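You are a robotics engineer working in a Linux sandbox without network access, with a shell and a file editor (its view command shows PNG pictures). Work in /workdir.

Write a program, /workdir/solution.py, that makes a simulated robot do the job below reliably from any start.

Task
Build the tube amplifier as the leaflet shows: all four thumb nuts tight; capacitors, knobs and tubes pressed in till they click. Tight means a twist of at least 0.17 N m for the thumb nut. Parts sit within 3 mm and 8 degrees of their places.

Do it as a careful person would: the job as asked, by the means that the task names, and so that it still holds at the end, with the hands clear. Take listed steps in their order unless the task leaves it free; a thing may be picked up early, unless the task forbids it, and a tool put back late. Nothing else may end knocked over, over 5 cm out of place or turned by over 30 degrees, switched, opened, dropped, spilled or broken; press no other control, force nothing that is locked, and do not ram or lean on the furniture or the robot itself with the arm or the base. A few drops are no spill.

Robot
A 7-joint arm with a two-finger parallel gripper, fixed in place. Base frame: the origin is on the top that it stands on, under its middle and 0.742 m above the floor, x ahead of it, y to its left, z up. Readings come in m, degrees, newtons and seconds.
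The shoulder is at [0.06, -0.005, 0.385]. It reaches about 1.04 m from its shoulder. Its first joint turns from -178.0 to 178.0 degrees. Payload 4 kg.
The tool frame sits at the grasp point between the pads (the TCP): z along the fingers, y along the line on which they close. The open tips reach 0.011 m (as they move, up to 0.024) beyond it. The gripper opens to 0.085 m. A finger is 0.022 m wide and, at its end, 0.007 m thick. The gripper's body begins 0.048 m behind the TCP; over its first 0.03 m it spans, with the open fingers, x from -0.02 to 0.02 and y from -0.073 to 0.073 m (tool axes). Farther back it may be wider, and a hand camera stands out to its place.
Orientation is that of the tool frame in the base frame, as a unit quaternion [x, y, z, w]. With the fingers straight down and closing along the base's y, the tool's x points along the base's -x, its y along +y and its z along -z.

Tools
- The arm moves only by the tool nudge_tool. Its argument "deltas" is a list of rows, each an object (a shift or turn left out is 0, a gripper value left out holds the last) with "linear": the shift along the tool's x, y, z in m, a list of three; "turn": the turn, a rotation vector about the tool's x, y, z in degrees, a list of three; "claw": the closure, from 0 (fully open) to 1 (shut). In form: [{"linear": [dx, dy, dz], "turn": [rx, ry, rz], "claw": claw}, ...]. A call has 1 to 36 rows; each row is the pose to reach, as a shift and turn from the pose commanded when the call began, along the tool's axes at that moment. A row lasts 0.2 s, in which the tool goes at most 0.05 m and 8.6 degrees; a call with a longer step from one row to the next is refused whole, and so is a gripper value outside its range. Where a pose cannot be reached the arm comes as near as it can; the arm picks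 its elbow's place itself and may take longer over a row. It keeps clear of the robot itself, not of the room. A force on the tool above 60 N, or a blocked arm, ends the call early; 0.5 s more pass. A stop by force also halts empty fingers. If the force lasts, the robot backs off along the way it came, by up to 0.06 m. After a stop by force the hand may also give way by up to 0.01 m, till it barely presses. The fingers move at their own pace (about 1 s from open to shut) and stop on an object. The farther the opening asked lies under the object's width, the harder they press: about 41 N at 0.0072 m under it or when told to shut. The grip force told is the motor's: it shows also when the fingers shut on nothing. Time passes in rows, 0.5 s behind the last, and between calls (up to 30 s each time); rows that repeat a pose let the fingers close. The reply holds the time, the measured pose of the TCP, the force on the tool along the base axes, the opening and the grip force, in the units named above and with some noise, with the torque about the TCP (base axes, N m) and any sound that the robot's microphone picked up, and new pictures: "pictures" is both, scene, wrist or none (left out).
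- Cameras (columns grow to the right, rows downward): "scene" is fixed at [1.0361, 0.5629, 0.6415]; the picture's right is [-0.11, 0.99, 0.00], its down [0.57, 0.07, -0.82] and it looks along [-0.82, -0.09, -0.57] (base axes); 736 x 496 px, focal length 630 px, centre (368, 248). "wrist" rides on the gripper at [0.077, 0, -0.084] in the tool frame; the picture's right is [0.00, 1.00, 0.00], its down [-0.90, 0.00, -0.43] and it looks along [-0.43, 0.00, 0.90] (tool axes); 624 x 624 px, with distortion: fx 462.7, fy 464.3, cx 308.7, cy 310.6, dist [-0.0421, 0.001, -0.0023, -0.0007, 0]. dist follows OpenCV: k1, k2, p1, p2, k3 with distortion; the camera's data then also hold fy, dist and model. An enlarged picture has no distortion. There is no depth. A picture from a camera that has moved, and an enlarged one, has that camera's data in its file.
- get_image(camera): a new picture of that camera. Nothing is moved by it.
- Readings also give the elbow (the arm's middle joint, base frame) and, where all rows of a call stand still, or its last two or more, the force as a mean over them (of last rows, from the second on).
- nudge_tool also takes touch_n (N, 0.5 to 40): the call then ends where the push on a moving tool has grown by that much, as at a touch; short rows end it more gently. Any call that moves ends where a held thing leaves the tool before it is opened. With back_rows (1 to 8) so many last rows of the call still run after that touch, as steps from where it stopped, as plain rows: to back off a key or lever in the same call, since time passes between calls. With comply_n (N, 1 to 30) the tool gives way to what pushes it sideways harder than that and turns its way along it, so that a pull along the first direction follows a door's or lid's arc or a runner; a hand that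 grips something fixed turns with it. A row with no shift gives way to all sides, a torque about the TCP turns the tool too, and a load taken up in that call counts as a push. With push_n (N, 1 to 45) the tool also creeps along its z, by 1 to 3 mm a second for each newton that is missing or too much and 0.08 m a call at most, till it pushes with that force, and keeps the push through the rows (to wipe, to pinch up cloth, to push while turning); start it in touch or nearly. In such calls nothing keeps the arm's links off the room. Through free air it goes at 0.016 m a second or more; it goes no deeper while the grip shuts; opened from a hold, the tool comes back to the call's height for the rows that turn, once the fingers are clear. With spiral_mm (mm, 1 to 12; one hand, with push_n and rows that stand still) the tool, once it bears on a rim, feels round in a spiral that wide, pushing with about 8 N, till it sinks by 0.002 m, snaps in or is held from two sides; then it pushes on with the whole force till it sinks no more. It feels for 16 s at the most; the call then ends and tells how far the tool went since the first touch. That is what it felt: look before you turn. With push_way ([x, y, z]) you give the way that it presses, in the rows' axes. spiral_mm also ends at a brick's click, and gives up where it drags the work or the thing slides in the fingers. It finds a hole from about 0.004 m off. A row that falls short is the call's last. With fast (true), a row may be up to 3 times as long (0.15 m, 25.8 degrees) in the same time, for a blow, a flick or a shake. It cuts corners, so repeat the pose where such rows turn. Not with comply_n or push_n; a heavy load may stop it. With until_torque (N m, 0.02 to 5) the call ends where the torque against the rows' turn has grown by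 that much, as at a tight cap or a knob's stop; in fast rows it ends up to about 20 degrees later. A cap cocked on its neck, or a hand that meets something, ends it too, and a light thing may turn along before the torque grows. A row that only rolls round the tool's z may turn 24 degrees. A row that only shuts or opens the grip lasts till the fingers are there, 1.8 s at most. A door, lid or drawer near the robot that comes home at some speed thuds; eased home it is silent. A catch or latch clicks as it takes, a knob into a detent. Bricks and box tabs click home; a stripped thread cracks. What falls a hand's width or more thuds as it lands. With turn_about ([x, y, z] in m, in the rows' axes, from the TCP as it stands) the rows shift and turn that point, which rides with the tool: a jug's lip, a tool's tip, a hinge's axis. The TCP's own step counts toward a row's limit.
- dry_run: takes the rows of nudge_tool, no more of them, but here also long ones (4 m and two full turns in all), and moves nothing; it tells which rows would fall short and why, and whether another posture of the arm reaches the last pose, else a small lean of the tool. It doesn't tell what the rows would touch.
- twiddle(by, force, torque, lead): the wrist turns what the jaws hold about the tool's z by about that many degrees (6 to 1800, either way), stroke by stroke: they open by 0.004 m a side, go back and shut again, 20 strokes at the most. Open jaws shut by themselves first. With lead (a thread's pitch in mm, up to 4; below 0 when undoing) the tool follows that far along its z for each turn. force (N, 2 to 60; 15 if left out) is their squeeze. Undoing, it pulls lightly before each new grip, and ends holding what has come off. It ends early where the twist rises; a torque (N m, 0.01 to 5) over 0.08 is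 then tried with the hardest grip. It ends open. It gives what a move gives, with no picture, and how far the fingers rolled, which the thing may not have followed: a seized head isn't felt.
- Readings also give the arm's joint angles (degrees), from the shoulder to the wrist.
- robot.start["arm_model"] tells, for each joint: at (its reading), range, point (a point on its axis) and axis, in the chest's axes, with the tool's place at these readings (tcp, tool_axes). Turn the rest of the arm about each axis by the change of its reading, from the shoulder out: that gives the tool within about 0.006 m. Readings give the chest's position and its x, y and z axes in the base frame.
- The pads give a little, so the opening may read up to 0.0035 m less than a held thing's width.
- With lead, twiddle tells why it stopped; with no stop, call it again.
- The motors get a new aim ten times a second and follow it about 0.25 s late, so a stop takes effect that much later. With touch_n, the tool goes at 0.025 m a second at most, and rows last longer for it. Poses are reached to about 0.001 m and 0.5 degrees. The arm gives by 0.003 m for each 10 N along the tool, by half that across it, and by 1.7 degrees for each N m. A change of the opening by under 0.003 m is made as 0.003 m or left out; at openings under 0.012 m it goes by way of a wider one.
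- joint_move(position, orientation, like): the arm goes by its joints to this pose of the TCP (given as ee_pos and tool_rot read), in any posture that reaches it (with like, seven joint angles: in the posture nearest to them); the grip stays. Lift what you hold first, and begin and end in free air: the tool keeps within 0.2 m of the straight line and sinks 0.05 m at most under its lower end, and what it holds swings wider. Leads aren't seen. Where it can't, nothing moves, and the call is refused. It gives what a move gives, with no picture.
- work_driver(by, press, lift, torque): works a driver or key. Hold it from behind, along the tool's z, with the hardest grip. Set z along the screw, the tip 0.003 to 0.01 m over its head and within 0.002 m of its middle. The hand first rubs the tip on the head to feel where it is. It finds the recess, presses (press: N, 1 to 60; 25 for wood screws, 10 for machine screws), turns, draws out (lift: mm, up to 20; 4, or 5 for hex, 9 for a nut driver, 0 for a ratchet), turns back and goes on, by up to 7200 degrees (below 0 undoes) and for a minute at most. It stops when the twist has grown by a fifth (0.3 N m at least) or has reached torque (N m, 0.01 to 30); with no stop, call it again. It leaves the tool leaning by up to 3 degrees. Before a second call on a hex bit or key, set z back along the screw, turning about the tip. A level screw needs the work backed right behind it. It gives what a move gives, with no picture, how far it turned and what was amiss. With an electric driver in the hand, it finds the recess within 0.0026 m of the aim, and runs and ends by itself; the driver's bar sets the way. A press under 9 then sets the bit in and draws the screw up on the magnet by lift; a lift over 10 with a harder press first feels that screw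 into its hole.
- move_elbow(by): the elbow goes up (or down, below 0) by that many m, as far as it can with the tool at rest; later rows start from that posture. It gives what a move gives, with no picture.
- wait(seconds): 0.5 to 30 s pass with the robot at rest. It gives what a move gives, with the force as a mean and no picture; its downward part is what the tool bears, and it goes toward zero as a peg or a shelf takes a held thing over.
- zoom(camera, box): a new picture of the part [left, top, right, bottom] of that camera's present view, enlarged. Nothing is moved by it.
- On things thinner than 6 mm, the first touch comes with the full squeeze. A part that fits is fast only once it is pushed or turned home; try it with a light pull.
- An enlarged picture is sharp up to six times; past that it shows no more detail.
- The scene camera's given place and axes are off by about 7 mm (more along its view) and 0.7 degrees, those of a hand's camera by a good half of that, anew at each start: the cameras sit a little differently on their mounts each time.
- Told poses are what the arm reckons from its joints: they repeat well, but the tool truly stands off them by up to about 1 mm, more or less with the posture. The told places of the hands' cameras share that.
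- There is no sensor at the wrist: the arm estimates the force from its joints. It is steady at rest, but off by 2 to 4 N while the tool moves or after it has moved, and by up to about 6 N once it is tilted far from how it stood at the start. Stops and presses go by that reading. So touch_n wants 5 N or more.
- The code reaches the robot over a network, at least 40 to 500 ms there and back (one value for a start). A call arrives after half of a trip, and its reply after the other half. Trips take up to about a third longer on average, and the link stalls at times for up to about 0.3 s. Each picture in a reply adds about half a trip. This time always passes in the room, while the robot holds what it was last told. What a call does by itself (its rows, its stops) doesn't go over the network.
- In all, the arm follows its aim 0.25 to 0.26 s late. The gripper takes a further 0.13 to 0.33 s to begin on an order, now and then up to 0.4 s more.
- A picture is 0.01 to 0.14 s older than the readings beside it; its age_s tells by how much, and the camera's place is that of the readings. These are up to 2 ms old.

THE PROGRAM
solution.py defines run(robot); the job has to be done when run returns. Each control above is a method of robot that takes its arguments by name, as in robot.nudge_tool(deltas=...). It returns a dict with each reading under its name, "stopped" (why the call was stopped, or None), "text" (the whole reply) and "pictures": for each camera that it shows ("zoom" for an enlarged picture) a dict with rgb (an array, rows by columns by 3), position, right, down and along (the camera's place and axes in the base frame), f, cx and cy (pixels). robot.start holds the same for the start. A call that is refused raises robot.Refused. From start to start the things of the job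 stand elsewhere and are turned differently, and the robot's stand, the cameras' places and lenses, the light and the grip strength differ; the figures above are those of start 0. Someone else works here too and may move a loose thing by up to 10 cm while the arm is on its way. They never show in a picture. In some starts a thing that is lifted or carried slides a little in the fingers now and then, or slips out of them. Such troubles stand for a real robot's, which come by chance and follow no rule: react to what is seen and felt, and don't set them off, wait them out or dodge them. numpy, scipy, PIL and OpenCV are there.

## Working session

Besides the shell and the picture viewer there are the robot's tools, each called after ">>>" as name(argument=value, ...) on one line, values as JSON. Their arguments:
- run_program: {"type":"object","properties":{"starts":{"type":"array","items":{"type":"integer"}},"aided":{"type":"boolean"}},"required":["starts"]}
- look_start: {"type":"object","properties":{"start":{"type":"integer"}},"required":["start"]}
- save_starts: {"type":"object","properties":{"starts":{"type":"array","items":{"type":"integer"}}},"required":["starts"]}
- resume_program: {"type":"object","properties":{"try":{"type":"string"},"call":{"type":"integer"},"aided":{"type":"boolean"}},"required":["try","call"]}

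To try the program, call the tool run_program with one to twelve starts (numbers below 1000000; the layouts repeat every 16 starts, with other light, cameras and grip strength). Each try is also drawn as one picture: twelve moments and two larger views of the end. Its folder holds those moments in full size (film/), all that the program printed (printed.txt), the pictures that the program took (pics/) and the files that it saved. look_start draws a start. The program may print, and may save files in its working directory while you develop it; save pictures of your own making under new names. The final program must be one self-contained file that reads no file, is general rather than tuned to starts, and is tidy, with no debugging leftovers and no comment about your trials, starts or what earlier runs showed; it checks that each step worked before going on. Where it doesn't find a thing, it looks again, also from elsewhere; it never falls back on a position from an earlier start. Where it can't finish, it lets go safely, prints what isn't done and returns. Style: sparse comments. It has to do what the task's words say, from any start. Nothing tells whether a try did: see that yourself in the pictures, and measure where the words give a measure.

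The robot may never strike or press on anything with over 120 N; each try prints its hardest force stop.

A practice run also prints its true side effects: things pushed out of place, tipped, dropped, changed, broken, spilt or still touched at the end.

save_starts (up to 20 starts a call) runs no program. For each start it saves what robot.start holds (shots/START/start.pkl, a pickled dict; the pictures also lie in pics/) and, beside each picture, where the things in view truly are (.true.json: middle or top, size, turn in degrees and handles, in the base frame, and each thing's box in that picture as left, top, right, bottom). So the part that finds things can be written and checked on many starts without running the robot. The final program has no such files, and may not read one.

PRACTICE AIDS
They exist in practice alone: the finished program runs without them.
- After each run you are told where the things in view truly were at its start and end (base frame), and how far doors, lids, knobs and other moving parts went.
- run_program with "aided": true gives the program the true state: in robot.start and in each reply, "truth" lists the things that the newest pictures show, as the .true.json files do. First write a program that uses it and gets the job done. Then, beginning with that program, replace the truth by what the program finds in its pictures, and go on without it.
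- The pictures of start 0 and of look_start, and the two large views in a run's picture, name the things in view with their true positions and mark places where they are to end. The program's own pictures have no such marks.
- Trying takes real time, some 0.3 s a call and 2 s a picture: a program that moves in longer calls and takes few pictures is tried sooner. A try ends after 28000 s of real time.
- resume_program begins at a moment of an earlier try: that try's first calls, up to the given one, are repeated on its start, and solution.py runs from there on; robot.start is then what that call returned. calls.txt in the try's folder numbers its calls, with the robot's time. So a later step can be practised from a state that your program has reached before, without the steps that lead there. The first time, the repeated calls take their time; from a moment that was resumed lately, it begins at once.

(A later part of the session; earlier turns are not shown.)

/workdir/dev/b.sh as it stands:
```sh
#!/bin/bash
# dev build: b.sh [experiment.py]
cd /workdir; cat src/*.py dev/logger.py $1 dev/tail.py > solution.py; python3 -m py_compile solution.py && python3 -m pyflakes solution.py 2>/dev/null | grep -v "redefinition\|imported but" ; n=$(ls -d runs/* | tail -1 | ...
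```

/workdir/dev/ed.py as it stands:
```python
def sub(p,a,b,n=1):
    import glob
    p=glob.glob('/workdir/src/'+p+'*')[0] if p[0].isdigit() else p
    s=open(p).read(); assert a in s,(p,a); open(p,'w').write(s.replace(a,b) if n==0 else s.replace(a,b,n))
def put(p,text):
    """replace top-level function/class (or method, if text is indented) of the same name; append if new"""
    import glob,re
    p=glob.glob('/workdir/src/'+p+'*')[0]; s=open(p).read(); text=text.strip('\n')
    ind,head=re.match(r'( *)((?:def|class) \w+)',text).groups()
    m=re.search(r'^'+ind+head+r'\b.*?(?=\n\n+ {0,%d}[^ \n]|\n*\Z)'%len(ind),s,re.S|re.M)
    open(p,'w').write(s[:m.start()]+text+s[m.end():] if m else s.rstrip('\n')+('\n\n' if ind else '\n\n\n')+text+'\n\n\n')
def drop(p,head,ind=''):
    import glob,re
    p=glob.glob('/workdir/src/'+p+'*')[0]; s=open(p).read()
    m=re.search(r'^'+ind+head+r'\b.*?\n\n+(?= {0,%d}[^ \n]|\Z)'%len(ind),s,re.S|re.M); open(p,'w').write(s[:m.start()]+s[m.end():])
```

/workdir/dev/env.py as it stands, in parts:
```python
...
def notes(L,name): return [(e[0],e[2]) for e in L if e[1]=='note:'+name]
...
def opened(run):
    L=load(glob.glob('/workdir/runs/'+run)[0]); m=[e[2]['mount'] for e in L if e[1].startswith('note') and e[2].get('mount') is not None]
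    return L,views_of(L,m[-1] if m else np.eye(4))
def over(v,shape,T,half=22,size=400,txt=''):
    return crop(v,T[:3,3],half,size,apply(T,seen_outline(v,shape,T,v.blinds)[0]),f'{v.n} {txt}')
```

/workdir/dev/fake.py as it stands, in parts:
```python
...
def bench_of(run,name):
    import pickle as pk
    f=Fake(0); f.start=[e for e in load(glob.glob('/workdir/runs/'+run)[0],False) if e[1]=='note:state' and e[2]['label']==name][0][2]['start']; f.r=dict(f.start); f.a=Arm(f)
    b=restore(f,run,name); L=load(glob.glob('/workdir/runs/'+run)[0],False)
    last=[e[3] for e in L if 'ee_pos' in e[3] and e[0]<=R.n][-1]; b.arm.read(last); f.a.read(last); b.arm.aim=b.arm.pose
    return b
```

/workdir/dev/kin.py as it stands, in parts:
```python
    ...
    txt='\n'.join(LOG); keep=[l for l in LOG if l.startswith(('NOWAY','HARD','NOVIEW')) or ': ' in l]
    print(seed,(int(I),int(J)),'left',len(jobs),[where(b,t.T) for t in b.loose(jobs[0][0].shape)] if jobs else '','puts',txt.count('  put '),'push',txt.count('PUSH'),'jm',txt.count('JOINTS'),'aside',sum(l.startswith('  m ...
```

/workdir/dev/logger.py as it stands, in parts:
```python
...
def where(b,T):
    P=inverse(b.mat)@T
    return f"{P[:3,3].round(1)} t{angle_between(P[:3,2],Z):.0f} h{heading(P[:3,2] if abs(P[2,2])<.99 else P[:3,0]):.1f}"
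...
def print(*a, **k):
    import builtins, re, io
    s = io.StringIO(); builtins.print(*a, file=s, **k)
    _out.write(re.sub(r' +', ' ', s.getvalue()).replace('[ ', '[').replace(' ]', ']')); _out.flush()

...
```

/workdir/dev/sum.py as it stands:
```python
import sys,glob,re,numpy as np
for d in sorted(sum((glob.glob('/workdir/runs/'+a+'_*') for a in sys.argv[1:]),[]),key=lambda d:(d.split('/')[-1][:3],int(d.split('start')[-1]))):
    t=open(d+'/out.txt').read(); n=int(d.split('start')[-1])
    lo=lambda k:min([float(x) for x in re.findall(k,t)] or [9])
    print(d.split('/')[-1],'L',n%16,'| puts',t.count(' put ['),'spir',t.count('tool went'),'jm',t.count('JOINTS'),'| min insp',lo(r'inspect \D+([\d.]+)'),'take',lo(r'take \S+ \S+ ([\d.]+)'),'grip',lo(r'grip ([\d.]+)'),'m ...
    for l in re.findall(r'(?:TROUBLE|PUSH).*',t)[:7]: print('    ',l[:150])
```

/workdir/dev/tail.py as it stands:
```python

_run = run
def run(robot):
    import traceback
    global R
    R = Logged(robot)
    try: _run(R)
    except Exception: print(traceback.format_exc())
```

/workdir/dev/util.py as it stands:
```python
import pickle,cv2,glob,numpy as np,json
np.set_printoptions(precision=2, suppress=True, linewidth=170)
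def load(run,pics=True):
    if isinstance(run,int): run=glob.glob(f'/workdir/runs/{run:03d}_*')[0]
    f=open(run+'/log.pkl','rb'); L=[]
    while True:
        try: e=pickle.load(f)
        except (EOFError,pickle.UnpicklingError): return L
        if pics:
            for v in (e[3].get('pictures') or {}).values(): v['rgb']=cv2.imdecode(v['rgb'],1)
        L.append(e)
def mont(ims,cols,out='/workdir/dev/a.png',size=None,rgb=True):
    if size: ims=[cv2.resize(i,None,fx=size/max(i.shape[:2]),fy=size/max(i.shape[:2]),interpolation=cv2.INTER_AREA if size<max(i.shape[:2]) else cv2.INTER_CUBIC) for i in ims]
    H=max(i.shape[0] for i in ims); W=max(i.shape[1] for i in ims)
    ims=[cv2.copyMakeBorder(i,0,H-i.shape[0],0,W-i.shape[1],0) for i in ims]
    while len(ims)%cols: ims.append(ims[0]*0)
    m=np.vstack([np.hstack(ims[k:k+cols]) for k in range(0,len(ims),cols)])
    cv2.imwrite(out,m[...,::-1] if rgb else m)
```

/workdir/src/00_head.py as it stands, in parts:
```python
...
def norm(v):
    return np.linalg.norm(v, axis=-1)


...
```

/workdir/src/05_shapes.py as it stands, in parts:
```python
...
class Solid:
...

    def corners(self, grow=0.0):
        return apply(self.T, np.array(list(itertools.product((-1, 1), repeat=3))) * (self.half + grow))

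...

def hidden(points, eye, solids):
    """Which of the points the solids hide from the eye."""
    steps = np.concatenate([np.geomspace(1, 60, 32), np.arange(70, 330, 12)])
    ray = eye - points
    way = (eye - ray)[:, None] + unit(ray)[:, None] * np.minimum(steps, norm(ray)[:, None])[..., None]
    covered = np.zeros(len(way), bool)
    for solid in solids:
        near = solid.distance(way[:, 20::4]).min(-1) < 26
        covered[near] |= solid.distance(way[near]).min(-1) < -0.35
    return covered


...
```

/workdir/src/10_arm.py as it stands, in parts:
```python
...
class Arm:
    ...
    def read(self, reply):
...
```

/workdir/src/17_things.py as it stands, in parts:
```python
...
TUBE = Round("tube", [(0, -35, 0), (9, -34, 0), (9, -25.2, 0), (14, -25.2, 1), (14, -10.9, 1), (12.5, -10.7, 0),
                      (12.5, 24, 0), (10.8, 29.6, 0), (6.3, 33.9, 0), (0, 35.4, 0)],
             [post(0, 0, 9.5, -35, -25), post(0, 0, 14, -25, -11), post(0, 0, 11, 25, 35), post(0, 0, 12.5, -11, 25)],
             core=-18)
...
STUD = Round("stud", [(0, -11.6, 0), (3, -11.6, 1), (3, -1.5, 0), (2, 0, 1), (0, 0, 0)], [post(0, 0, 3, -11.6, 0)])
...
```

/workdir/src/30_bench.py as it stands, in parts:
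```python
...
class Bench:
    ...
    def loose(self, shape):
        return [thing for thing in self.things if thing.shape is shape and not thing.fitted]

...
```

>>> run_program(starts=[81,75,77,85], aided=true)

```text
start 81: the program ran to its end; ended at 1137 s after 562 calls; force stops 0; side effects: none; picture: runs/025_start81/film.png
truly, at the start (base frame, m): amplifier plinth middle [0.504, 0.316, 0.037], turned 0.0 degrees; circuit board middle [0.243, 0.384, 0.023], turned 0.0 degrees; cover plate middle [0.774, 0.332, 0.019], turned 0.0 degrees; brass spacer middle [0.169, 0.248, 0.014], turned 0.0 degrees; brass spacer middle [0.219, 0.249, 0.014], turned 0.0 degrees; brass spacer middle [0.308, 0.149, 0.005], turned -154.0 degrees; brass spacer middle [0.649, 0.088, 0.005], turned 176.0 degrees; capacitor middle [0.391, 0.427, 0.009], turned -88.0 degrees; capacitor middle [0.607, 0.429, 0.009], turned 60.0 degrees; thumb nut middle [0.676, 0.157, 0.002], turned -149.0 degrees; thumb nut middle [0.908, 0.153, -0.003], turned -113.0 degrees; thumb nut middle [0.75, -0.001, -0.003], turned -178.0 degrees; thumb nut middle [0.744, 0.095, -0.003], turned 22.0 degrees; amplifier tube middle [0.546, 0.463, 0.014], turned -156.0 degrees; amplifier tube middle [0.758, 0.442, 0.038], turned 0.0 degrees; control knob middle [0.434, 0.17, 0.009], turned 149.0 degrees
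truly, at the end (base frame, m): amplifier plinth middle [0.504, 0.316, 0.037], turned 0.0 degrees; circuit board middle [0.504, 0.316, 0.054], turned 1.0 degrees; cover plate middle [0.774, 0.331, 0.019], turned 1.0 degrees; brass spacer middle [0.593, 0.27, 0.048], turned -37.0 degrees; brass spacer middle [0.592, 0.362, 0.048], turned -26.0 degrees; brass spacer middle [0.416, 0.269, 0.048], turned 152.0 degrees; brass spacer middle [0.416, 0.361, 0.048], turned -152.0 degrees; capacitor middle [0.482, 0.359, 0.045], turned 99.0 degrees; capacitor middle [0.524, 0.359, 0.045], turned 100.0 degrees; thumb nut middle [0.676, 0.157, 0.002], turned -149.0 degrees; thumb nut middle [0.908, 0.153, -0.003], turned -113.0 degrees; thumb nut middle [0.75, -0.001, -0.003], turned -178.0 degrees; thumb nut middle [0.744, 0.095, -0.003], turned 22.0 degrees; amplifier tube middle [0.547, 0.461, 0.014], turned -78.0 degrees; amplifier tube middle [0.758, 0.442, 0.038], turned 0.0 degrees; control knob middle [0.434, 0.17, 0.009], turned 149.0 degrees

start 75: the program ran to its end; ended at 1001 s after 559 calls; force stops 0; side effects: none; picture: runs/025_start75/film.png
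truly, at the start (base frame, m): amplifier plinth middle [0.262, 0.495, 0.04], turned 32.0 degrees; circuit board middle [0.004, 0.419, 0.026], turned 32.0 degrees; cover plate middle [0.484, 0.649, 0.021], turned 32.0 degrees; brass spacer middle [0.011, 0.264, 0.017], turned 32.0 degrees; brass spacer middle [0.053, 0.29, 0.017], turned 32.0 degrees; brass spacer middle [0.173, 0.349, 0.017], turned -163.0 degrees; brass spacer middle [0.335, 0.226, 0.008], turned -87.0 degrees; capacitor middle [0.152, 0.391, 0.012], turned -82.0 degrees; capacitor middle [0.153, 0.546, 0.012], turned 61.0 degrees; thumb nut middle [0.515, 0.373, 0.0], turned 152.0 degrees; thumb nut middle [0.721, 0.584, 0.0], turned -166.0 degrees; thumb nut middle [0.645, 0.573, 0.009], turned -58.0 degrees; thumb nut middle [0.595, 0.48, 0.0], turned 136.0 degrees; amplifier tube middle [0.297, 0.673, 0.016], turned 66.0 degrees; amplifier tube middle [0.35, 0.812, 0.007], turned -23.0 degrees; control knob middle [0.214, 0.314, 0.011], turned 84.0 degrees
truly, at the end (base frame, m): amplifier plinth middle [0.262, 0.495, 0.04], turned 32.0 degrees; circuit board middle [0.262, 0.496, 0.057], turned 31.0 degrees; cover plate middle [0.483, 0.645, 0.021], turned 32.0 degrees; brass spacer middle [0.211, 0.41, 0.05], turned 22.0 degrees; brass spacer middle [0.362, 0.502, 0.05], turned -5.0 degrees; brass spacer middle [0.163, 0.489, 0.05], turned -156.0 degrees; brass spacer middle [0.313, 0.58, 0.05], turned -65.0 degrees; capacitor middle [0.258, 0.544, 0.047], turned -48.0 degrees; capacitor middle [0.222, 0.522, 0.047], turned 113.0 degrees; thumb nut middle [0.515, 0.373, 0.0], turned 152.0 degrees; thumb nut middle [0.721, 0.584, 0.0], turned -166.0 degrees; thumb nut middle [0.645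, 0.573, 0.009], turned -58.0 degrees; thumb nut middle [0.595, 0.48, 0.0], turned 136.0 degrees; amplifier tube middle [0.297, 0.673, 0.016], turned 66.0 degrees; amplifier tube middle [0.35, 0.812, 0.007], turned -23.0 degrees; control knob middle [0.214, 0.314, 0.011], turned 84.0 degrees

start 77: the program ran to its end; ended at 505 s after 262 calls; force stops 0; side effects: none; picture: runs/025_start77/film.png
truly, at the start (base frame, m): amplifier plinth middle [0.412, 0.417, 0.039], turned 13.0 degrees; circuit board middle [0.143, 0.427, 0.025], turned 13.0 degrees; cover plate middle [0.672, 0.493, 0.021], turned 13.0 degrees; brass spacer middle [0.101, 0.278, 0.016], turned 13.0 degrees; brass spacer middle [0.149, 0.29, 0.016], turned 13.0 degrees; brass spacer middle [0.338, 0.21, 0.007], turned 68.0 degrees; brass spacer middle [0.464, 0.175, 0.007], turned -60.0 degrees; capacitor middle [0.478, 0.557, 0.011], turned 41.0 degrees; capacitor middle [0.254, 0.538, 0.011], turned -69.0 degrees; thumb nut middle [0.631, 0.299, -0.001], turned -152.0 degrees; thumb nut middle [0.639, 0.357, 0.008], turned 147.0 degrees; thumb nut middle [0.731, 0.192, -0.001], turned 6.0 degrees; thumb nut middle [0.715, 0.326, 0.005], turned -59.0 degrees; amplifier tube middle [0.423, 0.533, 0.016], turned 151.0 degrees; amplifier tube middle [0.616, 0.758, 0.007], turned 101.0 degrees; control knob middle [0.552, 0.224, 0.002], turned -130.0 degrees
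truly, at the end (base frame, m): amplifier plinth middle [0.412, 0.417, 0.039], turned 13.0 degrees; circuit board middle [0.145, 0.428, 0.025], turned 14.0 degrees; cover plate middle [0.672, 0.493, 0.021], turned 13.0 degrees; brass spacer middle [0.101, 0.278, 0.016], turned 13.0 degrees; brass spacer middle [0.149, 0.29, 0.016], turned 13.0 degrees; brass spacer middle [0.338, 0.21, 0.007], turned 68.0 degrees; brass spacer middle [0.464, 0.175, 0.007], turned -60.0 degrees; capacitor middle [0.479, 0.556, 0.011], turned -45.0 degrees; capacitor middle [0.253, 0.537, 0.011], turned -153.0 degrees; thumb nut middle [0.631, 0.299, -0.001], turned -152.0 degrees; thumb nut middle [0.639, 0.357, 0.008], turned 147.0 degrees; thumb nut middle [0.731, 0.192, -0.001], turned 6.0 degrees; thumb nut middle [0.715, 0.326, 0.005], turned -59.0 degrees; amplifier tube middle [0.422, 0.531, 0.016], turned -131.0 degrees; amplifier tube middle [0.616, 0.758, 0.007], turned 101.0 degrees; control knob middle [0.552, 0.224, 0.002], turned -130.0 degrees

start 85: the program ran to its end; ended at 935 s after 547 calls; force stops 0; side effects: none; picture: runs/025_start85/film.png
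truly, at the start (base frame, m): amplifier plinth middle [0.421, 0.419, 0.039], turned 12.0 degrees; circuit board middle [0.152, 0.435, 0.025], turned 12.0 degrees; cover plate middle [0.682, 0.488, 0.021], turned 12.0 degrees; brass spacer middle [0.106, 0.288, 0.016], turned 12.0 degrees; brass spacer middle [0.155, 0.298, 0.016], turned 12.0 degrees; brass spacer middle [0.357, 0.135, 0.007], turned -52.0 degrees; brass spacer middle [0.545, 0.325, 0.016], turned -160.0 degrees; capacitor middle [0.34, 0.535, 0.011], turned 28.0 degrees; capacitor middle [0.393, 0.559, 0.011], turned -165.0 degrees; thumb nut middle [0.604, 0.318, 0.008], turned 127.0 degrees; thumb nut middle [0.832, 0.368, 0.008], turned 39.0 degrees; thumb nut middle [0.671, 0.225, -0.001], turned 144.0 degrees; thumb nut middle [0.695, 0.303, -0.001], turned 152.0 degrees; amplifier tube middle [0.49, 0.553, 0.015], turned -174.0 degrees; amplifier tube middle [0.646, 0.593, 0.04], turned 12.0 degrees; control knob middle [0.449, 0.211, 0.002], turned 71.0 degrees
truly, at the end (base frame, m): amplifier plinth middle [0.421, 0.419, 0.039], turned 12.0 degrees; circuit board middle [0.422, 0.419, 0.056], turned 12.0 degrees; cover plate middle [0.684, 0.489, 0.021], turned 13.0 degrees; brass spacer middle [0.344, 0.356, 0.05], turned -16.0 degrees; brass spacer middle [0.517, 0.392, 0.05], turned -19.0 degrees; brass spacer middle [0.326, 0.446, 0.05], turned -12.0 degrees; brass spacer middle [0.499, 0.482, 0.05], turned -149.0 degrees; capacitor middle [0.434, 0.465, 0.047], turned 120.0 degrees; capacitor middle [0.393, 0.457, 0.047], turned 93.0 degrees; thumb nut middle [0.604, 0.318, 0.008], turned 127.0 degrees; thumb nut middle [0.832, 0.368, 0.008], turned 39.0 degrees; thumb nut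 middle [0.671, 0.225, -0.001], turned 144.0 degrees; thumb nut middle [0.695, 0.303, -0.001], turned 152.0 degrees; amplifier tube middle [0.49, 0.55, 0.016], turned -97.0 degrees; amplifier tube middle [0.646, 0.593, 0.04], turned 12.0 degrees; control knob middle [0.449, 0.211, 0.002], turned 71.0 degrees
```

```bash
cd /workdir; python3 dev/sum.py 025; tail -22 runs/025_start77/out.txt | cut -c1-200; tail -8 runs/025_start85/out.txt | cut -c1-200
```

```text
025_start75 L 11 | puts 2 spir 1 jm 1 | min insp 0.62 take 0.94 grip 0.77 mark 0.0 seat 0.94 | Not done: cover plate, thumb nut, thumb nut, thumb nut, thumb nut, kno
     TROUBLE 66 circuit board: the stud is not where it was
     TROUBLE 374 cover plate: the stud is not where it was
     TROUBLE 408 cover plate: the arm stopped on its way (stopped in row 4: the held thing left the tool; the commanded pose is now the measured one)
     TROUBLE 440 cover plate: the stud is not where it was
     TROUBLE 478 cover plate: the stud is not where it was
     TROUBLE 514 cover plate: the stud is not where it was
     TROUBLE 552 cover plate: the stud is not where it was
025_start77 L 13 | puts 0 spir 0 jm 0 | min insp 0.97 take 0.95 grip 0.95 mark 0.14 seat 9 | Not done: circuit board, capacitor, capacitor, spacer, spacer, spacer,
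     TROUBLE 69 circuit board: the stud is not where it was
     TROUBLE 105 circuit board: the stud is not where it was
     TROUBLE 143 circuit board: the stud is not where it was
     TROUBLE 181 circuit board: the stud is not where it was
     TROUBLE 217 circuit board: the stud is not where it was
     TROUBLE 255 circuit board: the stud is not where it was
025_start81 L 1 | puts 2 spir 0 jm 2 | min insp 0.7 take 0.97 grip 0.87 mark 0.05 seat 0.91 | Not done: cover plate, thumb nut, thumb nut, thumb nut, thumb nut, kno
     TROUBLE 65 circuit board: the stud is not where it was
     TROUBLE 370 cover plate: the stud is not where it was
     TROUBLE 406 cover plate: the stud is not where it was
     TROUBLE 444 cover plate: the stud is not where it was
     TROUBLE 482 cover plate: the stud is not where it was
     TROUBLE 518 cover plate: the stud is not where it was
     TROUBLE 555 cover plate: the stud is not where it was
025_start85 L 5 | puts 1 spir 0 jm 3 | min insp 0.63 take 0.94 grip 0.93 mark 0.0 seat 0.78 | Not done: cover plate, thumb nut, thumb nut, thumb nut, thumb nut, kno
     TROUBLE 61 circuit board: the stud is not where it was
     TROUBLE 356 cover plate: the stud is not where it was
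     TROUBLE 394 cover plate: the stud is not where it was
     TROUBLE 430 cover plate: the stud is not where it was
     TROUBLE 468 cover plate: the stud is not where it was
     TROUBLE 504 cover plate: the stud is not where it was
     TROUBLE 540 cover plate: the stud is not where it was
STATE 17abcd call 187
inspect circuit board 0.97 [-259.2 61.6 0.] t0 h0.2
plinth 0.83 [0.5 -9.1 -0.] t0 h-0.0
studs 0.97 [-0.2 -0.21 -0.] ERR[0.6 0.2 -0.1] -0.0
inspect circuit board 0.99 [-259.4 61.6 -0.] t0 h0.2
 take 0 2.5 0.99 [0.07 0.13]  lag [0.5 -0.2 -0.7] gap 26.0 34.7 [-0.9 1.6 0.]
 grip 0.99 [0.2 -0. -0.2] [0.1 -0. 0.2] ERR[0.4 0. -0.6] 0.1
 grip 0.98 [0. 0. 0.] [-0. 0. -0.] ERR[0.2 -0.5 0.9] 0.2
 mark 0.37 [-0.72 5.17] 0.0 0.5
TROUBLE 217 circuit board: the stud is not where it was
== circuit board (0, 0) t 431.1
STATE 17abcde call 223
inspect circuit board 0.99 [-258.6 61.4 0.] t0 h0.3
plinth 0.86 [0.7 -9.3 -0.] t0 h-0.0
studs 0.96 [0.23 0.3 -0.] ERR[0.8 0.5 -0.1] -0.0
inspect circuit board 0.99 [-258.4 61.2 -0.] t0 h0.3
 take 30 3.0 0.95 [0.2 0.]  lag [0.5 0.4 -0.1] gap 26.0 34.3 [-1.4 2. 1.9]
 grip 0.95 [-0.1 -0.1 0.3] [0. -0. 0.1] ERR[0.2 -0.5 0.2] 0.2
 grip 0.97 [0. 0. 0.] [-0. 0. -0.] ERR[0.4 0.2 1.] 0.2
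 mark 0.55 [-0.48 -6.66] 12.0 0.44
TROUBLE 255 circuit board: the stud is not where it was
Not done: circuit board, capacitor, capacitor, spacer, spacer, spacer, spacer, cover plate, thumb nut, thumb nut, thumb nut, thumb nut, knob, knob, knob, tube, tube
studs 0.95 [-0.05 0.08 -0.] ERR[0.3 0.4 -0.] -0.3
inspect cover plate 1.0 [271.9 4. -0.] t0 h0.7
 take 30 5.0 0.99 [-0.14 0.19]  lag [0.1 -0.6 0.1] gap 46.1 29.8 [-0.4 -1.5 -4.6]
 grip 0.97 [-0.2 0. 0.2] [-0.1 0. -0.] ERR[-0. 0.1 0.3] -0.5
 grip 0.96 [0. 0. 0.] [-0. 0. -0.] ERR[-0.2 0.1 0.2] 0.0
 mark 0.0 [0.01 0.05] 0.0 0.5
TROUBLE 540 cover plate: the stud is not where it was
Not done: cover plate, thumb nut, thumb nut, thumb nut, thumb nut, knob, knob, knob, tube, tube
```

```bash
cd /workdir; cat dev/util.py | tail -12; cat > dev/t.py <<'EOF'
from env import *
ims=[]
for run,ns in (('025_start77',(69,217,255)),('025_start85',(61,356,540))):
    L,V=opened(run)
    for n,k in notes(L,'mark'):
        if any(0<=m-n<=1 for m in ns): ims.append(over(V[n],STUD,k['T'],22,330))
mont(ims,3)
EOF
python3 dev/t.py
```

```text
        try: e=pickle.load(f)
        except (EOFError,pickle.UnpicklingError): return L
        if pics:
            for v in (e[3].get('pictures') or {}).values(): v['rgb']=cv2.imdecode(v['rgb'],1)
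        L.append(e)
def mont(ims,cols,out='/workdir/dev/a.png',size=None,rgb=True):
    if size: ims=[cv2.resize(i,None,fx=size/max(i.shape[:2]),fy=size/max(i.shape[:2]),interpolation=cv2.INTER_AREA if size<max(i.shape[:2]) else cv2.INTER_CUBIC) for i in ims]
    H=max(i.shape[0] for i in ims); W=max(i.shape[1] for i in ims)
    ims=[cv2.copyMakeBorder(i,0,H-i.shape[0],0,W-i.shape[1],0) for i in ims]
    while len(ims)%cols: ims.append(ims[0]*0)
    m=np.vstack([np.hstack(ims[k:k+cols]) for k in range(0,len(ims),cols)])
    cv2.imwrite(out,m[...,::-1] if rgb else m)
```

View /workdir/dev/a.png

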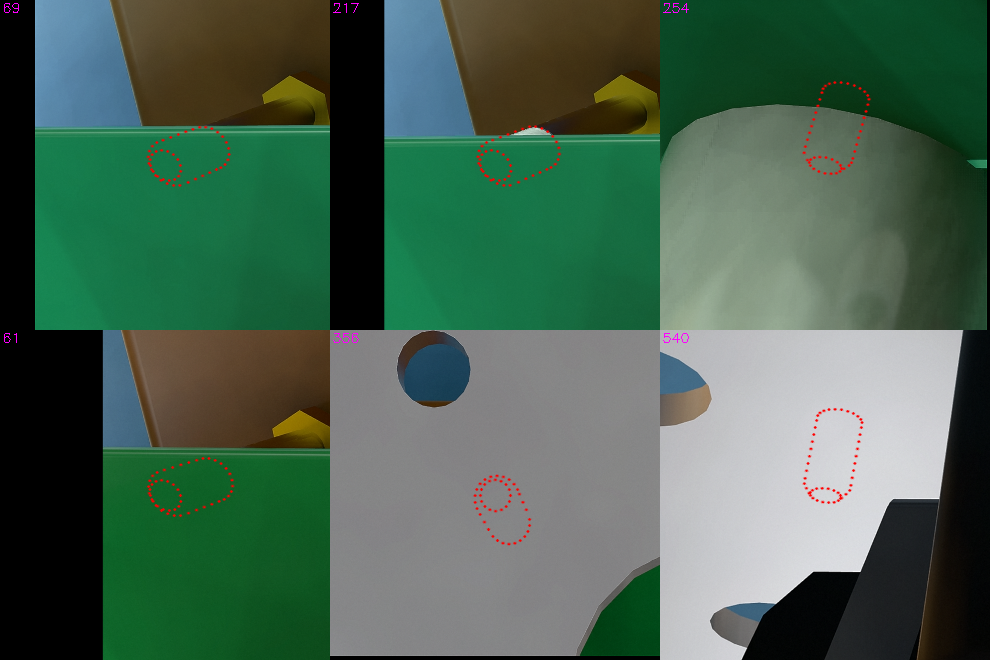

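```bash
cd /workdir; export OMP_NUM_THREADS=1; cat > dev/e.py <<'EOF'
exec(open('dev/ed.py').read())
sub('05','''    def corners(self''','''    def cuts(self, points, eye):
        """Which of the lines from the points to the eye run through the solid."""
        start, end = ((ends - self.T[:3, 3]) @ self.T[:3, :3] for ends in np.broadcast_arrays(points, eye))
        ray, half = end - start + 1e-9, self.half - 0.35
        middle, span = -start / ray, half / np.abs(ray)
        if self.is_round:
            flat = norm(ray[:, None, :2])
            middle[:, :2] = -np.sum(start * ray * [1, 1, 0], axis=1, keepdims=True) / flat ** 2
            span[:, :2] = np.sqrt(np.maximum(half[0] ** 2 - norm((start + middle * ray)[:, None, :2]) ** 2, 0)) / flat
        return np.maximum((middle - span).max(1), 1 / norm(ray)) < np.minimum((middle + span).min(1), 1)

    def corners(self''')
put('05','''
def hidden(points, eye, solids):
    return np.any([norm(points - eye) < 0, *(solid.cuts(points, eye) for solid in solids)], axis=0)
''')
sub('dev/kin.py',"'aside',sum(l.startswith('  mark') and float(l.split()[-2])>0 for l in LOG)","'aside',[int(float(l.split()[-2])) for l in LOG if l.startswith('  mark')]")
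EOF
python3 dev/e.py; (timeout 570 python3 dev/kin.py 1 4 > dev/o1.txt 2>&1 &) ; timeout 500 python3 dev/kin.py 5 7| cut -c1-330;  python3 dev/surv.py 023_start69; cat dev/o1.txt | cut -c1-330; grep -B12 -A8 "TROUBLE 408" runs/025_start75/out.txt | cut -c1-170
```

```text
5 (5, 5) left 0 puts 3 push 0 jm 1 aside [12, 0, 0, 0, 0, 0, 0, 25, 0, 0, 0, 0, 0, 0, 0, 12, 0] 0.38 35s 
6 (6, 6) left 0 puts 4 push 0 jm 3 aside [12, 0, 0, 0, 0, 0, 0, 25, 0, 0, 0, 0, 0, 0, 0, 0, 0] 0.34 44s HARD knob c11 p30 s-0
023_start69 [0.9 1.] 0.11 [1.0, 0.1, 2.4] itor:0/38,1/58 x0 nut:0/76,1/59,2/56,3/66 x28 knob:0/58,1/58,2/62 x36 tube:3/35 x58 acer:0/55,1/71,3/74,4/62 x44
1 (1, 1) left 0 puts 4 push 1 jm 1 aside [12, 0, 0, 0, 0, 0, 0, 25, 0, 0, 0, 0, 0, 0, 0, 0, 0] 0.38 50s 
2 (2, 2) left 0 puts 3 push 0 jm 1 aside [12, 0, 0, 0, 0, 0, 0, 25, 0, 0, 0, 0, 0, 0, 0, 0, 0] 0.34 45s 
 grip 1.0 [0. -0.1 0.2] [-0.2 0.2 0.1] ERR[0.1 -0.2 0.3] -0.5
 grip 1.0 [-0. -0. 0.] [0. 0. -0.] ERR[0.3 -0.1 1.] -0.5
 mark 0.0 [0.15 -0.12] 0.0 0.5
TROUBLE 374 cover plate: the stud is not where it was
== cover plate (0, 0) t 702.3
STATE 10a call 380
inspect cover plate 1.0 [269.9 3.9 0.] t0 h-0.0
plinth 0.93 [0.3 -9.8 -0.] t0 h-0.0
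studs 0.95 [0.08 -0.05 -0.] ERR[0.1 0.4 -0.5] -0.5
inspect cover plate 1.0 [270. 3.8 0.] t0 h-0.1
 take -20 4.1 1.0 [-0.04 -0.14]  lag [0.1 0.5 0.2] gap 46.0 42.8 [-0.9 -1.1 1.6]
 grip 1.0 [0.6 -0.1 -0.6] [-0. 0.1 -0.] ERR[-0.4 -0.3 -0.] 0.4
TROUBLE 408 cover plate: the arm stopped on its way (stopped in row 4: the held thing left the tool; the commanded pose is now the measured one)
== cover plate (0, 0) t 745.4
STATE 10ab call 410
inspect cover plate 1.0 [268.2 3.4 0.] t0 h0.0
plinth 0.92 [0.3 -9.5 -0.] t0 h-0.0
studs 0.95 [-0.08 -0. -0.] ERR[0. 0.4 -0.5] -0.5
inspect cover plate 1.0 [268.3 3.3 0.] t0 h0.0
 take -10 2.5 1.0 [-0.9 -1.23]  lag [0.1 -0.1 0.4] gap 46.0 42.5 [-1.2 -2. 1.2]
 grip 1.0 [1.9 -0.1 -2.1] [0. 0. -0.] ERR[-0.2 -0.4 -0.] -0.5
```

```bash
cd /workdir; pgrep -af "dev/" ; grep -n "def cuts\|def hidden" -A2 src/05_shapes.py | head; dev/b.sh
```

```text
448 bash /dev/fd/3
6966 bash /dev/fd/3
6967 bash /dev/fd/3
17:    def cuts(self, points, eye):
18-        """Which of the lines from the points to the eye run through the solid."""
19-        start, end = ((ends - self.T[:3, 3]) @ self.T[:3, :3] for ends in np.broadcast_arrays(points, eye))
--
56:def hidden(points, eye, solids):
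57-    return np.any([norm(points - eye) < 0, *(solid.cuts(points, eye) for solid in solids)], axis=0)
58-
```

>>> run_program(starts=[81,75,77,85], aided=true)

```text
start 81: the program ran to its end; ended at 2181 s after 762 calls; force stops 0; side effects: none; picture: runs/026_start81/film.png
truly, at the start (base frame, m): amplifier plinth middle [0.504, 0.316, 0.037], turned 0.0 degrees; circuit board middle [0.243, 0.384, 0.023], turned 0.0 degrees; cover plate middle [0.774, 0.332, 0.019], turned 0.0 degrees; brass spacer middle [0.169, 0.248, 0.014], turned 0.0 degrees; brass spacer middle [0.219, 0.249, 0.014], turned 0.0 degrees; brass spacer middle [0.308, 0.149, 0.005], turned -154.0 degrees; brass spacer middle [0.649, 0.088, 0.005], turned 176.0 degrees; capacitor middle [0.391, 0.427, 0.009], turned -88.0 degrees; capacitor middle [0.607, 0.429, 0.009], turned 60.0 degrees; thumb nut middle [0.676, 0.157, 0.002], turned -149.0 degrees; thumb nut middle [0.908, 0.153, -0.003], turned -113.0 degrees; thumb nut middle [0.75, -0.001, -0.003], turned -178.0 degrees; thumb nut middle [0.744, 0.095, -0.003], turned 22.0 degrees; amplifier tube middle [0.546, 0.463, 0.014], turned -156.0 degrees; amplifier tube middle [0.758, 0.442, 0.038], turned 0.0 degrees; control knob middle [0.434, 0.17, 0.009], turned 149.0 degrees
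truly, at the end (base frame, m): amplifier plinth middle [0.504, 0.316, 0.037], turned 0.0 degrees; circuit board middle [0.504, 0.316, 0.054], turned 1.0 degrees; cover plate middle [0.504, 0.316, 0.08], turned 0.0 degrees; brass spacer middle [0.593, 0.271, 0.048], turned -38.0 degrees; brass spacer middle [0.592, 0.362, 0.048], turned -37.0 degrees; thumb nut middle [0.592, 0.27, 0.071], turned -22.0 degrees; thumb nut middle [0.416, 0.269, 0.071], turned -154.0 degrees; thumb nut middle [0.592, 0.362, 0.071], turned -160.0 degrees; thumb nut middle [0.416, 0.361, 0.071], turned 34.0 degrees; amplifier tube middle [0.449, 0.331, 0.092], turned 110.0 degrees; amplifier tube middle [0.559, 0.332, 0.092], turned 3.0 degrees; control knob middle [0.55, 0.28, 0.075], turned 118.0 degrees; control knob middle [0.46, 0.279, 0.075], turned -138.0 degrees; control knob middle [0.505, 0.28, 0.075], turned -54.0 degrees; project board middle [0.504, 0.326, 0.002], turned 0.0 degrees; amplifier leaflet middle [0.502, 0.59, 0.124], turned 0.0 degrees

start 75: the program ran to its end; ended at 2191 s after 851 calls; force stops 0; side effects: none; picture: runs/026_start75/film.png
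truly, at the start (base frame, m): amplifier plinth middle [0.262, 0.495, 0.04], turned 32.0 degrees; circuit board middle [0.004, 0.419, 0.026], turned 32.0 degrees; cover plate middle [0.484, 0.649, 0.021], turned 32.0 degrees; brass spacer middle [0.011, 0.264, 0.017], turned 32.0 degrees; brass spacer middle [0.053, 0.29, 0.017], turned 32.0 degrees; brass spacer middle [0.173, 0.349, 0.017], turned -163.0 degrees; brass spacer middle [0.335, 0.226, 0.008], turned -87.0 degrees; capacitor middle [0.152, 0.391, 0.012], turned -82.0 degrees; capacitor middle [0.153, 0.546, 0.012], turned 61.0 degrees; thumb nut middle [0.515, 0.373, 0.0], turned 152.0 degrees; thumb nut middle [0.721, 0.584, 0.0], turned -166.0 degrees; thumb nut middle [0.645, 0.573, 0.009], turned -58.0 degrees; thumb nut middle [0.595, 0.48, 0.0], turned 136.0 degrees; amplifier tube middle [0.297, 0.673, 0.016], turned 66.0 degrees; amplifier tube middle [0.35, 0.812, 0.007], turned -23.0 degrees; control knob middle [0.214, 0.314, 0.011], turned 84.0 degrees
truly, at the end (base frame, m): amplifier plinth middle [0.262, 0.495, 0.04], turned 31.0 degrees; circuit board middle [0.261, 0.496, 0.057], turned 31.0 degrees; cover plate middle [0.262, 0.496, 0.083], turned 31.0 degrees; brass spacer middle [0.211, 0.41, 0.05], turned 21.0 degrees; brass spacer middle [0.362, 0.502, 0.05], turned -5.0 degrees; brass spacer middle [0.313, 0.581, 0.05], turned -63.0 degrees; thumb nut middle [0.163, 0.489, 0.073], turned -179.0 degrees; thumb nut middle [0.211, 0.41, 0.073], turned -124.0 degrees; thumb nut middle [0.361, 0.502, 0.073], turned -61.0 degrees; thumb nut middle [0.313, 0.58, 0.073], turned 66.0 degrees; amplifier tube middle [0.3, 0.538, 0.095], turned 4.0 degrees; amplifier tube middle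 [0.206, 0.481, 0.095], turned -3.0 degrees; control knob middle [0.319, 0.489, 0.077], turned 41.0 degrees; control knob middle [0.28, 0.465, 0.077], turned -132.0 degrees; control knob middle [0.242, 0.442, 0.077], turned -158.0 degrees; project board middle [0.257, 0.504, 0.005], turned 32.0 degrees

start 77: the program ran to its end; ended at 3056 s after 1176 calls; force stops 0; side effects: none; picture: runs/026_start77/film.png
truly, at the start (base frame, m): amplifier plinth middle [0.412, 0.417, 0.039], turned 13.0 degrees; circuit board middle [0.143, 0.427, 0.025], turned 13.0 degrees; cover plate middle [0.672, 0.493, 0.021], turned 13.0 degrees; brass spacer middle [0.101, 0.278, 0.016], turned 13.0 degrees; brass spacer middle [0.149, 0.29, 0.016], turned 13.0 degrees; brass spacer middle [0.338, 0.21, 0.007], turned 68.0 degrees; brass spacer middle [0.464, 0.175, 0.007], turned -60.0 degrees; capacitor middle [0.478, 0.557, 0.011], turned 41.0 degrees; capacitor middle [0.254, 0.538, 0.011], turned -69.0 degrees; thumb nut middle [0.631, 0.299, -0.001], turned -152.0 degrees; thumb nut middle [0.639, 0.357, 0.008], turned 147.0 degrees; thumb nut middle [0.731, 0.192, -0.001], turned 6.0 degrees; thumb nut middle [0.715, 0.326, 0.005], turned -59.0 degrees; amplifier tube middle [0.423, 0.533, 0.016], turned 151.0 degrees; amplifier tube middle [0.616, 0.758, 0.007], turned 101.0 degrees; control knob middle [0.552, 0.224, 0.002], turned -130.0 degrees
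truly, at the end (base frame, m): amplifier plinth middle [0.412, 0.417, 0.039], turned 13.0 degrees; circuit board middle [0.413, 0.418, 0.056], turned 13.0 degrees; cover plate middle [0.413, 0.418, 0.082], turned 13.0 degrees; thumb nut middle [0.337, 0.353, 0.073], turned -37.0 degrees; thumb nut middle [0.316, 0.443, 0.073], turned 165.0 degrees; thumb nut middle [0.488, 0.482, 0.073], turned -4.0 degrees; thumb nut middle [0.508, 0.392, 0.073], turned 55.0 degrees; amplifier tube middle [0.422, 0.531, 0.016], turned -131.0 degrees; amplifier tube middle [0.619, 0.737, 0.007], turned 112.0 degrees; control knob middle [0.465, 0.393, 0.077], turned -152.0 degrees; control knob middle [0.377, 0.373, 0.077], turned 85.0 degrees; control knob middle [0.421, 0.383, 0.077], turned 117.0 degrees; project board middle [0.41, 0.427, 0.004], turned 13.0 degrees; amplifier leaflet middle [0.35, 0.685, 0.126], turned 13.0 degrees

start 85: the program ran to its end; ended at 1885 s after 722 calls; force stops 0; side effects: none; picture: runs/026_start85/film.png
truly, at the start (base frame, m): amplifier plinth middle [0.421, 0.419, 0.039], turned 12.0 degrees; circuit board middle [0.152, 0.435, 0.025], turned 12.0 degrees; cover plate middle [0.682, 0.488, 0.021], turned 12.0 degrees; brass spacer middle [0.106, 0.288, 0.016], turned 12.0 degrees; brass spacer middle [0.155, 0.298, 0.016], turned 12.0 degrees; brass spacer middle [0.357, 0.135, 0.007], turned -52.0 degrees; brass spacer middle [0.545, 0.325, 0.016], turned -160.0 degrees; capacitor middle [0.34, 0.535, 0.011], turned 28.0 degrees; capacitor middle [0.393, 0.559, 0.011], turned -165.0 degrees; thumb nut middle [0.604, 0.318, 0.008], turned 127.0 degrees; thumb nut middle [0.832, 0.368, 0.008], turned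 39.0 degrees; thumb nut middle [0.671, 0.225, -0.001], turned 144.0 degrees; thumb nut middle [0.695, 0.303, -0.001], turned 152.0 degrees; amplifier tube middle [0.49, 0.553, 0.015], turned -174.0 degrees; amplifier tube middle [0.646, 0.593, 0.04], turned 12.0 degrees; control knob middle [0.449, 0.211, 0.002], turned 71.0 degrees
truly, at the end (base frame, m): amplifier plinth middle [0.422, 0.419, 0.039], turned 12.0 degrees; circuit board middle [0.422, 0.419, 0.056], turned 12.0 degrees; cover plate middle [0.422, 0.419, 0.082], turned 12.0 degrees; brass spacer middle [0.345, 0.355, 0.05], turned -17.0 degrees; brass spacer middle [0.517, 0.392, 0.05], turned -25.0 degrees; brass spacer middle [0.499, 0.482, 0.05], turned -18.0 degrees; thumb nut middle [0.326, 0.446, 0.072], turned 99.0 degrees; thumb nut middle [0.345, 0.356, 0.073], turned 59.0 degrees; thumb nut middle [0.498, 0.482, 0.073], turned 166.0 degrees; thumb nut middle [0.517, 0.392, 0.073], turned 139.0 degrees; amplifier tube middle [0.365, 0.423, 0.094], turned 122.0 degrees; amplifier tube middle [0.473, 0.446, 0.094], turned 21.0 degrees; control knob middle [0.43, 0.383, 0.077], turned 145.0 degrees; control knob middle [0.386, 0.374, 0.077], turned 83.0 degrees; control knob middle [0.474, 0.393, 0.077], turned -52.0 degrees; project board middle [0.419, 0.429, 0.004], turned 12.0 degrees
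```

```bash
cd /workdir; python3 dev/sum.py 026; sed -n '/== tube/,$p' runs/026_start77/out.txt | grep "PUSH\|inspect\|strokes" | cut -c1-190 | head -24; ls runs/026_start77
```

```text
026_start75 L 11 | puts 6 spir 1 jm 3 | min insp 0.45 take 0.71 grip 0.47 mark 0.83 seat 0.71 | The amplifier is built.
     PUSH tube 0 False None [24.2 -19.1 0.3] [23. -19.3 0.] 758
     PUSH tube 85 False None [36.2 -0.2 1.3] [35. 0. 0.] 769
     TROUBLE 783 tube: the tube does not sit in the fingers as it should
026_start77 L 13 | puts 2 spir 2 jm 0 | min insp 0.13 take 0.5 grip 0.82 mark 0.78 seat 0.73 | Not done: tube, tube
     TROUBLE 490 thumb nut: the arm stopped on its way (stopped in row 11: the held thing left the tool; the commanded pose is now the measured one)
     TROUBLE 752 tube: there is no way to grip the tube
     TROUBLE 854 tube: there is no way to grip the tube
     TROUBLE 956 tube: there is no way to grip the tube
     TROUBLE 1058 tube: there is no way to grip the tube
     TROUBLE 1070 tube: the tube is not where it was
     PUSH tube 85 False None [20.6 -35.1 0.3] [20. -34.6 0.] 1086
026_start81 L 1 | puts 3 spir 0 jm 1 | min insp 0.05 take 0.11 grip 0.81 mark 0.79 seat 0.7 | The amplifier is built.
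     PUSH thumb nut 85 False None [-38.1 -14. 0.4] [-37.6 -13.7 0.] 488
     TROUBLE 565 knob: the knob is not where it was
026_start85 L 5 | puts 2 spir 1 jm 3 | min insp 0.56 take 0.69 grip 0.77 mark 0.77 seat 0.68 | The amplifier is built.
     TROUBLE 375 thumb nut: the thumb nut does not get tight
inspect tube 0.21 [36.6 98.9 18.2] t106 h138.7 STATE seek664 call 664
inspect tube 0.2 [36.1 100.2 18.9] t108 h140.4 STATE seek672 call 672
inspect tube 0.26 [35.5 99.8 19.9] t109 h139.2 STATE seek680 call 680
inspect tube 0.2 [36.3 100.6 19.2] t108 h141.2 STATE seek688 call 688
inspect tube 0.19 [36.3 100.5 19.1] t108 h141.0 STATE seek696 call 696
inspect tube 0.28 [35.4 99.7 19.8] t109 h138.6 STATE seek704 call 704
inspect tube 0.14 [37.1 100.9 19.2] t108 h140.2 STATE seek712 call 712
inspect tube 0.21 [36.2 100.3 18.8] t107 h140.2 STATE seek720 call 720
inspect tube 0.19 [36.1 100.2 18.9] t109 h140.2 STATE seek728 call 728
inspect tube 0.26 [35.9 99.1 17.8] t104 h138.2 STATE seek736 call 736
inspect tube 0.2 [37.2 98.1 17.7] t108 h138.4 STATE seek744 call 744
inspect tube 0.26 [35.9 99.2 17.9] t105 h138.4 STATE seek752 call 752
inspect tube 0.23 [36. 99.6 18.6] t107 h138.7 STATE seek766 call 766
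inspect tube 0.19 [36.3 101.9 17.5] t109 h139.4 STATE seek774 call 774
inspect tube 0.19 [35.7 102.5 18.6] t105 h139.2 STATE seek782 call 782
inspect tube 0.13 [37.3 100.1 18.6] t109 h140.7 STATE seek790 call 790
inspect tube 0.14 [37.4 100.9 18.5] t108 h139.5 STATE seek798 call 798
inspect tube 0.21 [37.1 98. 17.8] t109 h138.6 STATE seek806 call 806
inspect tube 0.17 [37.9 97.3 18.6] t109 h138.6 STATE seek814 call 814
inspect tube 0.2 [38.7 96.9 19.2] t109 h138.9 STATE seek822 call 822
inspect tube 0.21 [38.6 97.1 19.1] t109 h138.6 STATE seek830 call 830
inspect tube 0.19 [38.7 97.1 19.3] t109 h139.2 STATE seek838 call 838
inspect tube 0.16 [71.2 79.4 13.6] t90 h-19.5 STATE seek846 call 846
inspect tube 0.19 [38.1 97.4 18.9] t109 h138.9 STATE seek854 call 854
calls.txt
film
film.png
log.pkl
out.txt
pics
printed.txt
solution.py
```

```bash
cd /workdir; sed -n '/== tube/,$p' runs/026_start77/out.txt | head -8 | cut -c1-150; tail -32 runs/026_start77/out.txt | cut -c1-190 | head -24; cat > dev/t.py <<'EOF'
from fake import *
L,V=opened('026_start77'); b=bench_of('026_start77','2'); T=b.loose(TUBE)[0].T
print([where(b,t.T) for t in b.loose(TUBE)])
ns=[n for n in V if 654<n<=664]; print(ns)
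mont([over(V[n],TUBE,T,60,400) for n in ns[-4:]],4)
EOF
python3 dev/t.py
```

```text
== tube (55, 16) t 1914.6
STATE 2 call 656
inspect tube 0.21 [36.6 98.9 18.2] t106 h138.7 STATE seek664 call 664
S tube 0.56 [35.9 98.8 12.5] t94 h137.4
inspect tube 0.2 [36.1 100.2 18.9] t108 h140.4 STATE seek672 call 672
S tube 0.55 [36. 98.9 12.3] t94 h137.4
inspect tube 0.26 [35.5 99.8 19.9] t109 h139.2 STATE seek680 call 680
S tube 0.56 [35.9 98.8 12.2] t94 h137.5
inspect tube 0.32 [35.2 99.7 19.5] t109 h138.5 up 1 ERR[-0.4 0.3 5.4]
 take 90 0.7 0.5 [0.11 0.89] TROUBLE 1070 tube: the tube is not where it was
== tube (55, 16) t 2808.3
STATE 2abcde call 1072
plinth 0.44 [1.1 -9.2 -0.] t0 h-0.3
inspect tube 0.51 [275.9 276.6 3.4] t94 h178.8 up 1 ERR[0.1 0. -1.8]
 strokes 7 [(10, 85, -73), (11, 85, -93), (12, 85, -113), (21, 85, -73)]
 lag [0.3 0.2 0.4] PUSH tube 85 False None [20.6 -35.1 0.3] [20. -34.6 0.] 1086
inspect tube 0.2 [34.6 103.8 19.5] t105 h138.8 STATE seek1095 call 1095
S tube 0.55 [35.6 98.9 12.5] t93 h137.4
inspect tube 0.28 [35.7 100.1 19.] t109 h139.2 STATE seek1103 call 1103
S tube 0.56 [35.8 98.8 12.6] t94 h137.5
inspect tube 0.2 [38.6 97. 19.3] t109 h138.8 STATE seek1111 call 1111
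S tube 0.56 [36.2 98.9 12.7] t94 h137.5
inspect tube 0.25 [36. 99.2 17.5] t104 h138.1 STATE seek1119 call 1119
S tube 0.55 [36. 98.8 12.8] t94 h137.4
inspect tube 0.24 [36.4 98.7 18.8] t76 h136.7 STATE seek1127 call 1127
S tube 0.56 [35.8 98.7 13.1] t94 h137.4
inspect tube 0.19 [38.1 97.4 18.4] t109 h138.7 STATE seek1135 call 1135
S tube 0.54 [36. 98.9 12.9] t94 h137.5
inspect tube 0.2 [38.6 96.9 19.3] t109 h138.8 STATE seek1143 call 1143
S tube 0.55 [36. 98.9 12.7] t94 h137.5
inspect tube 0.2 [38.7 97. 19.4] t109 h138.9 STATE seek1151 call 1151
S tube 0.54 [35.8 98.7 12.9] t93 h137.4
['[37.3 100.3 12.7] t94 h137.5', '[275.9 277.2 3.1] t93 h179.1']
[655, 658, 660, 662, 664]
```

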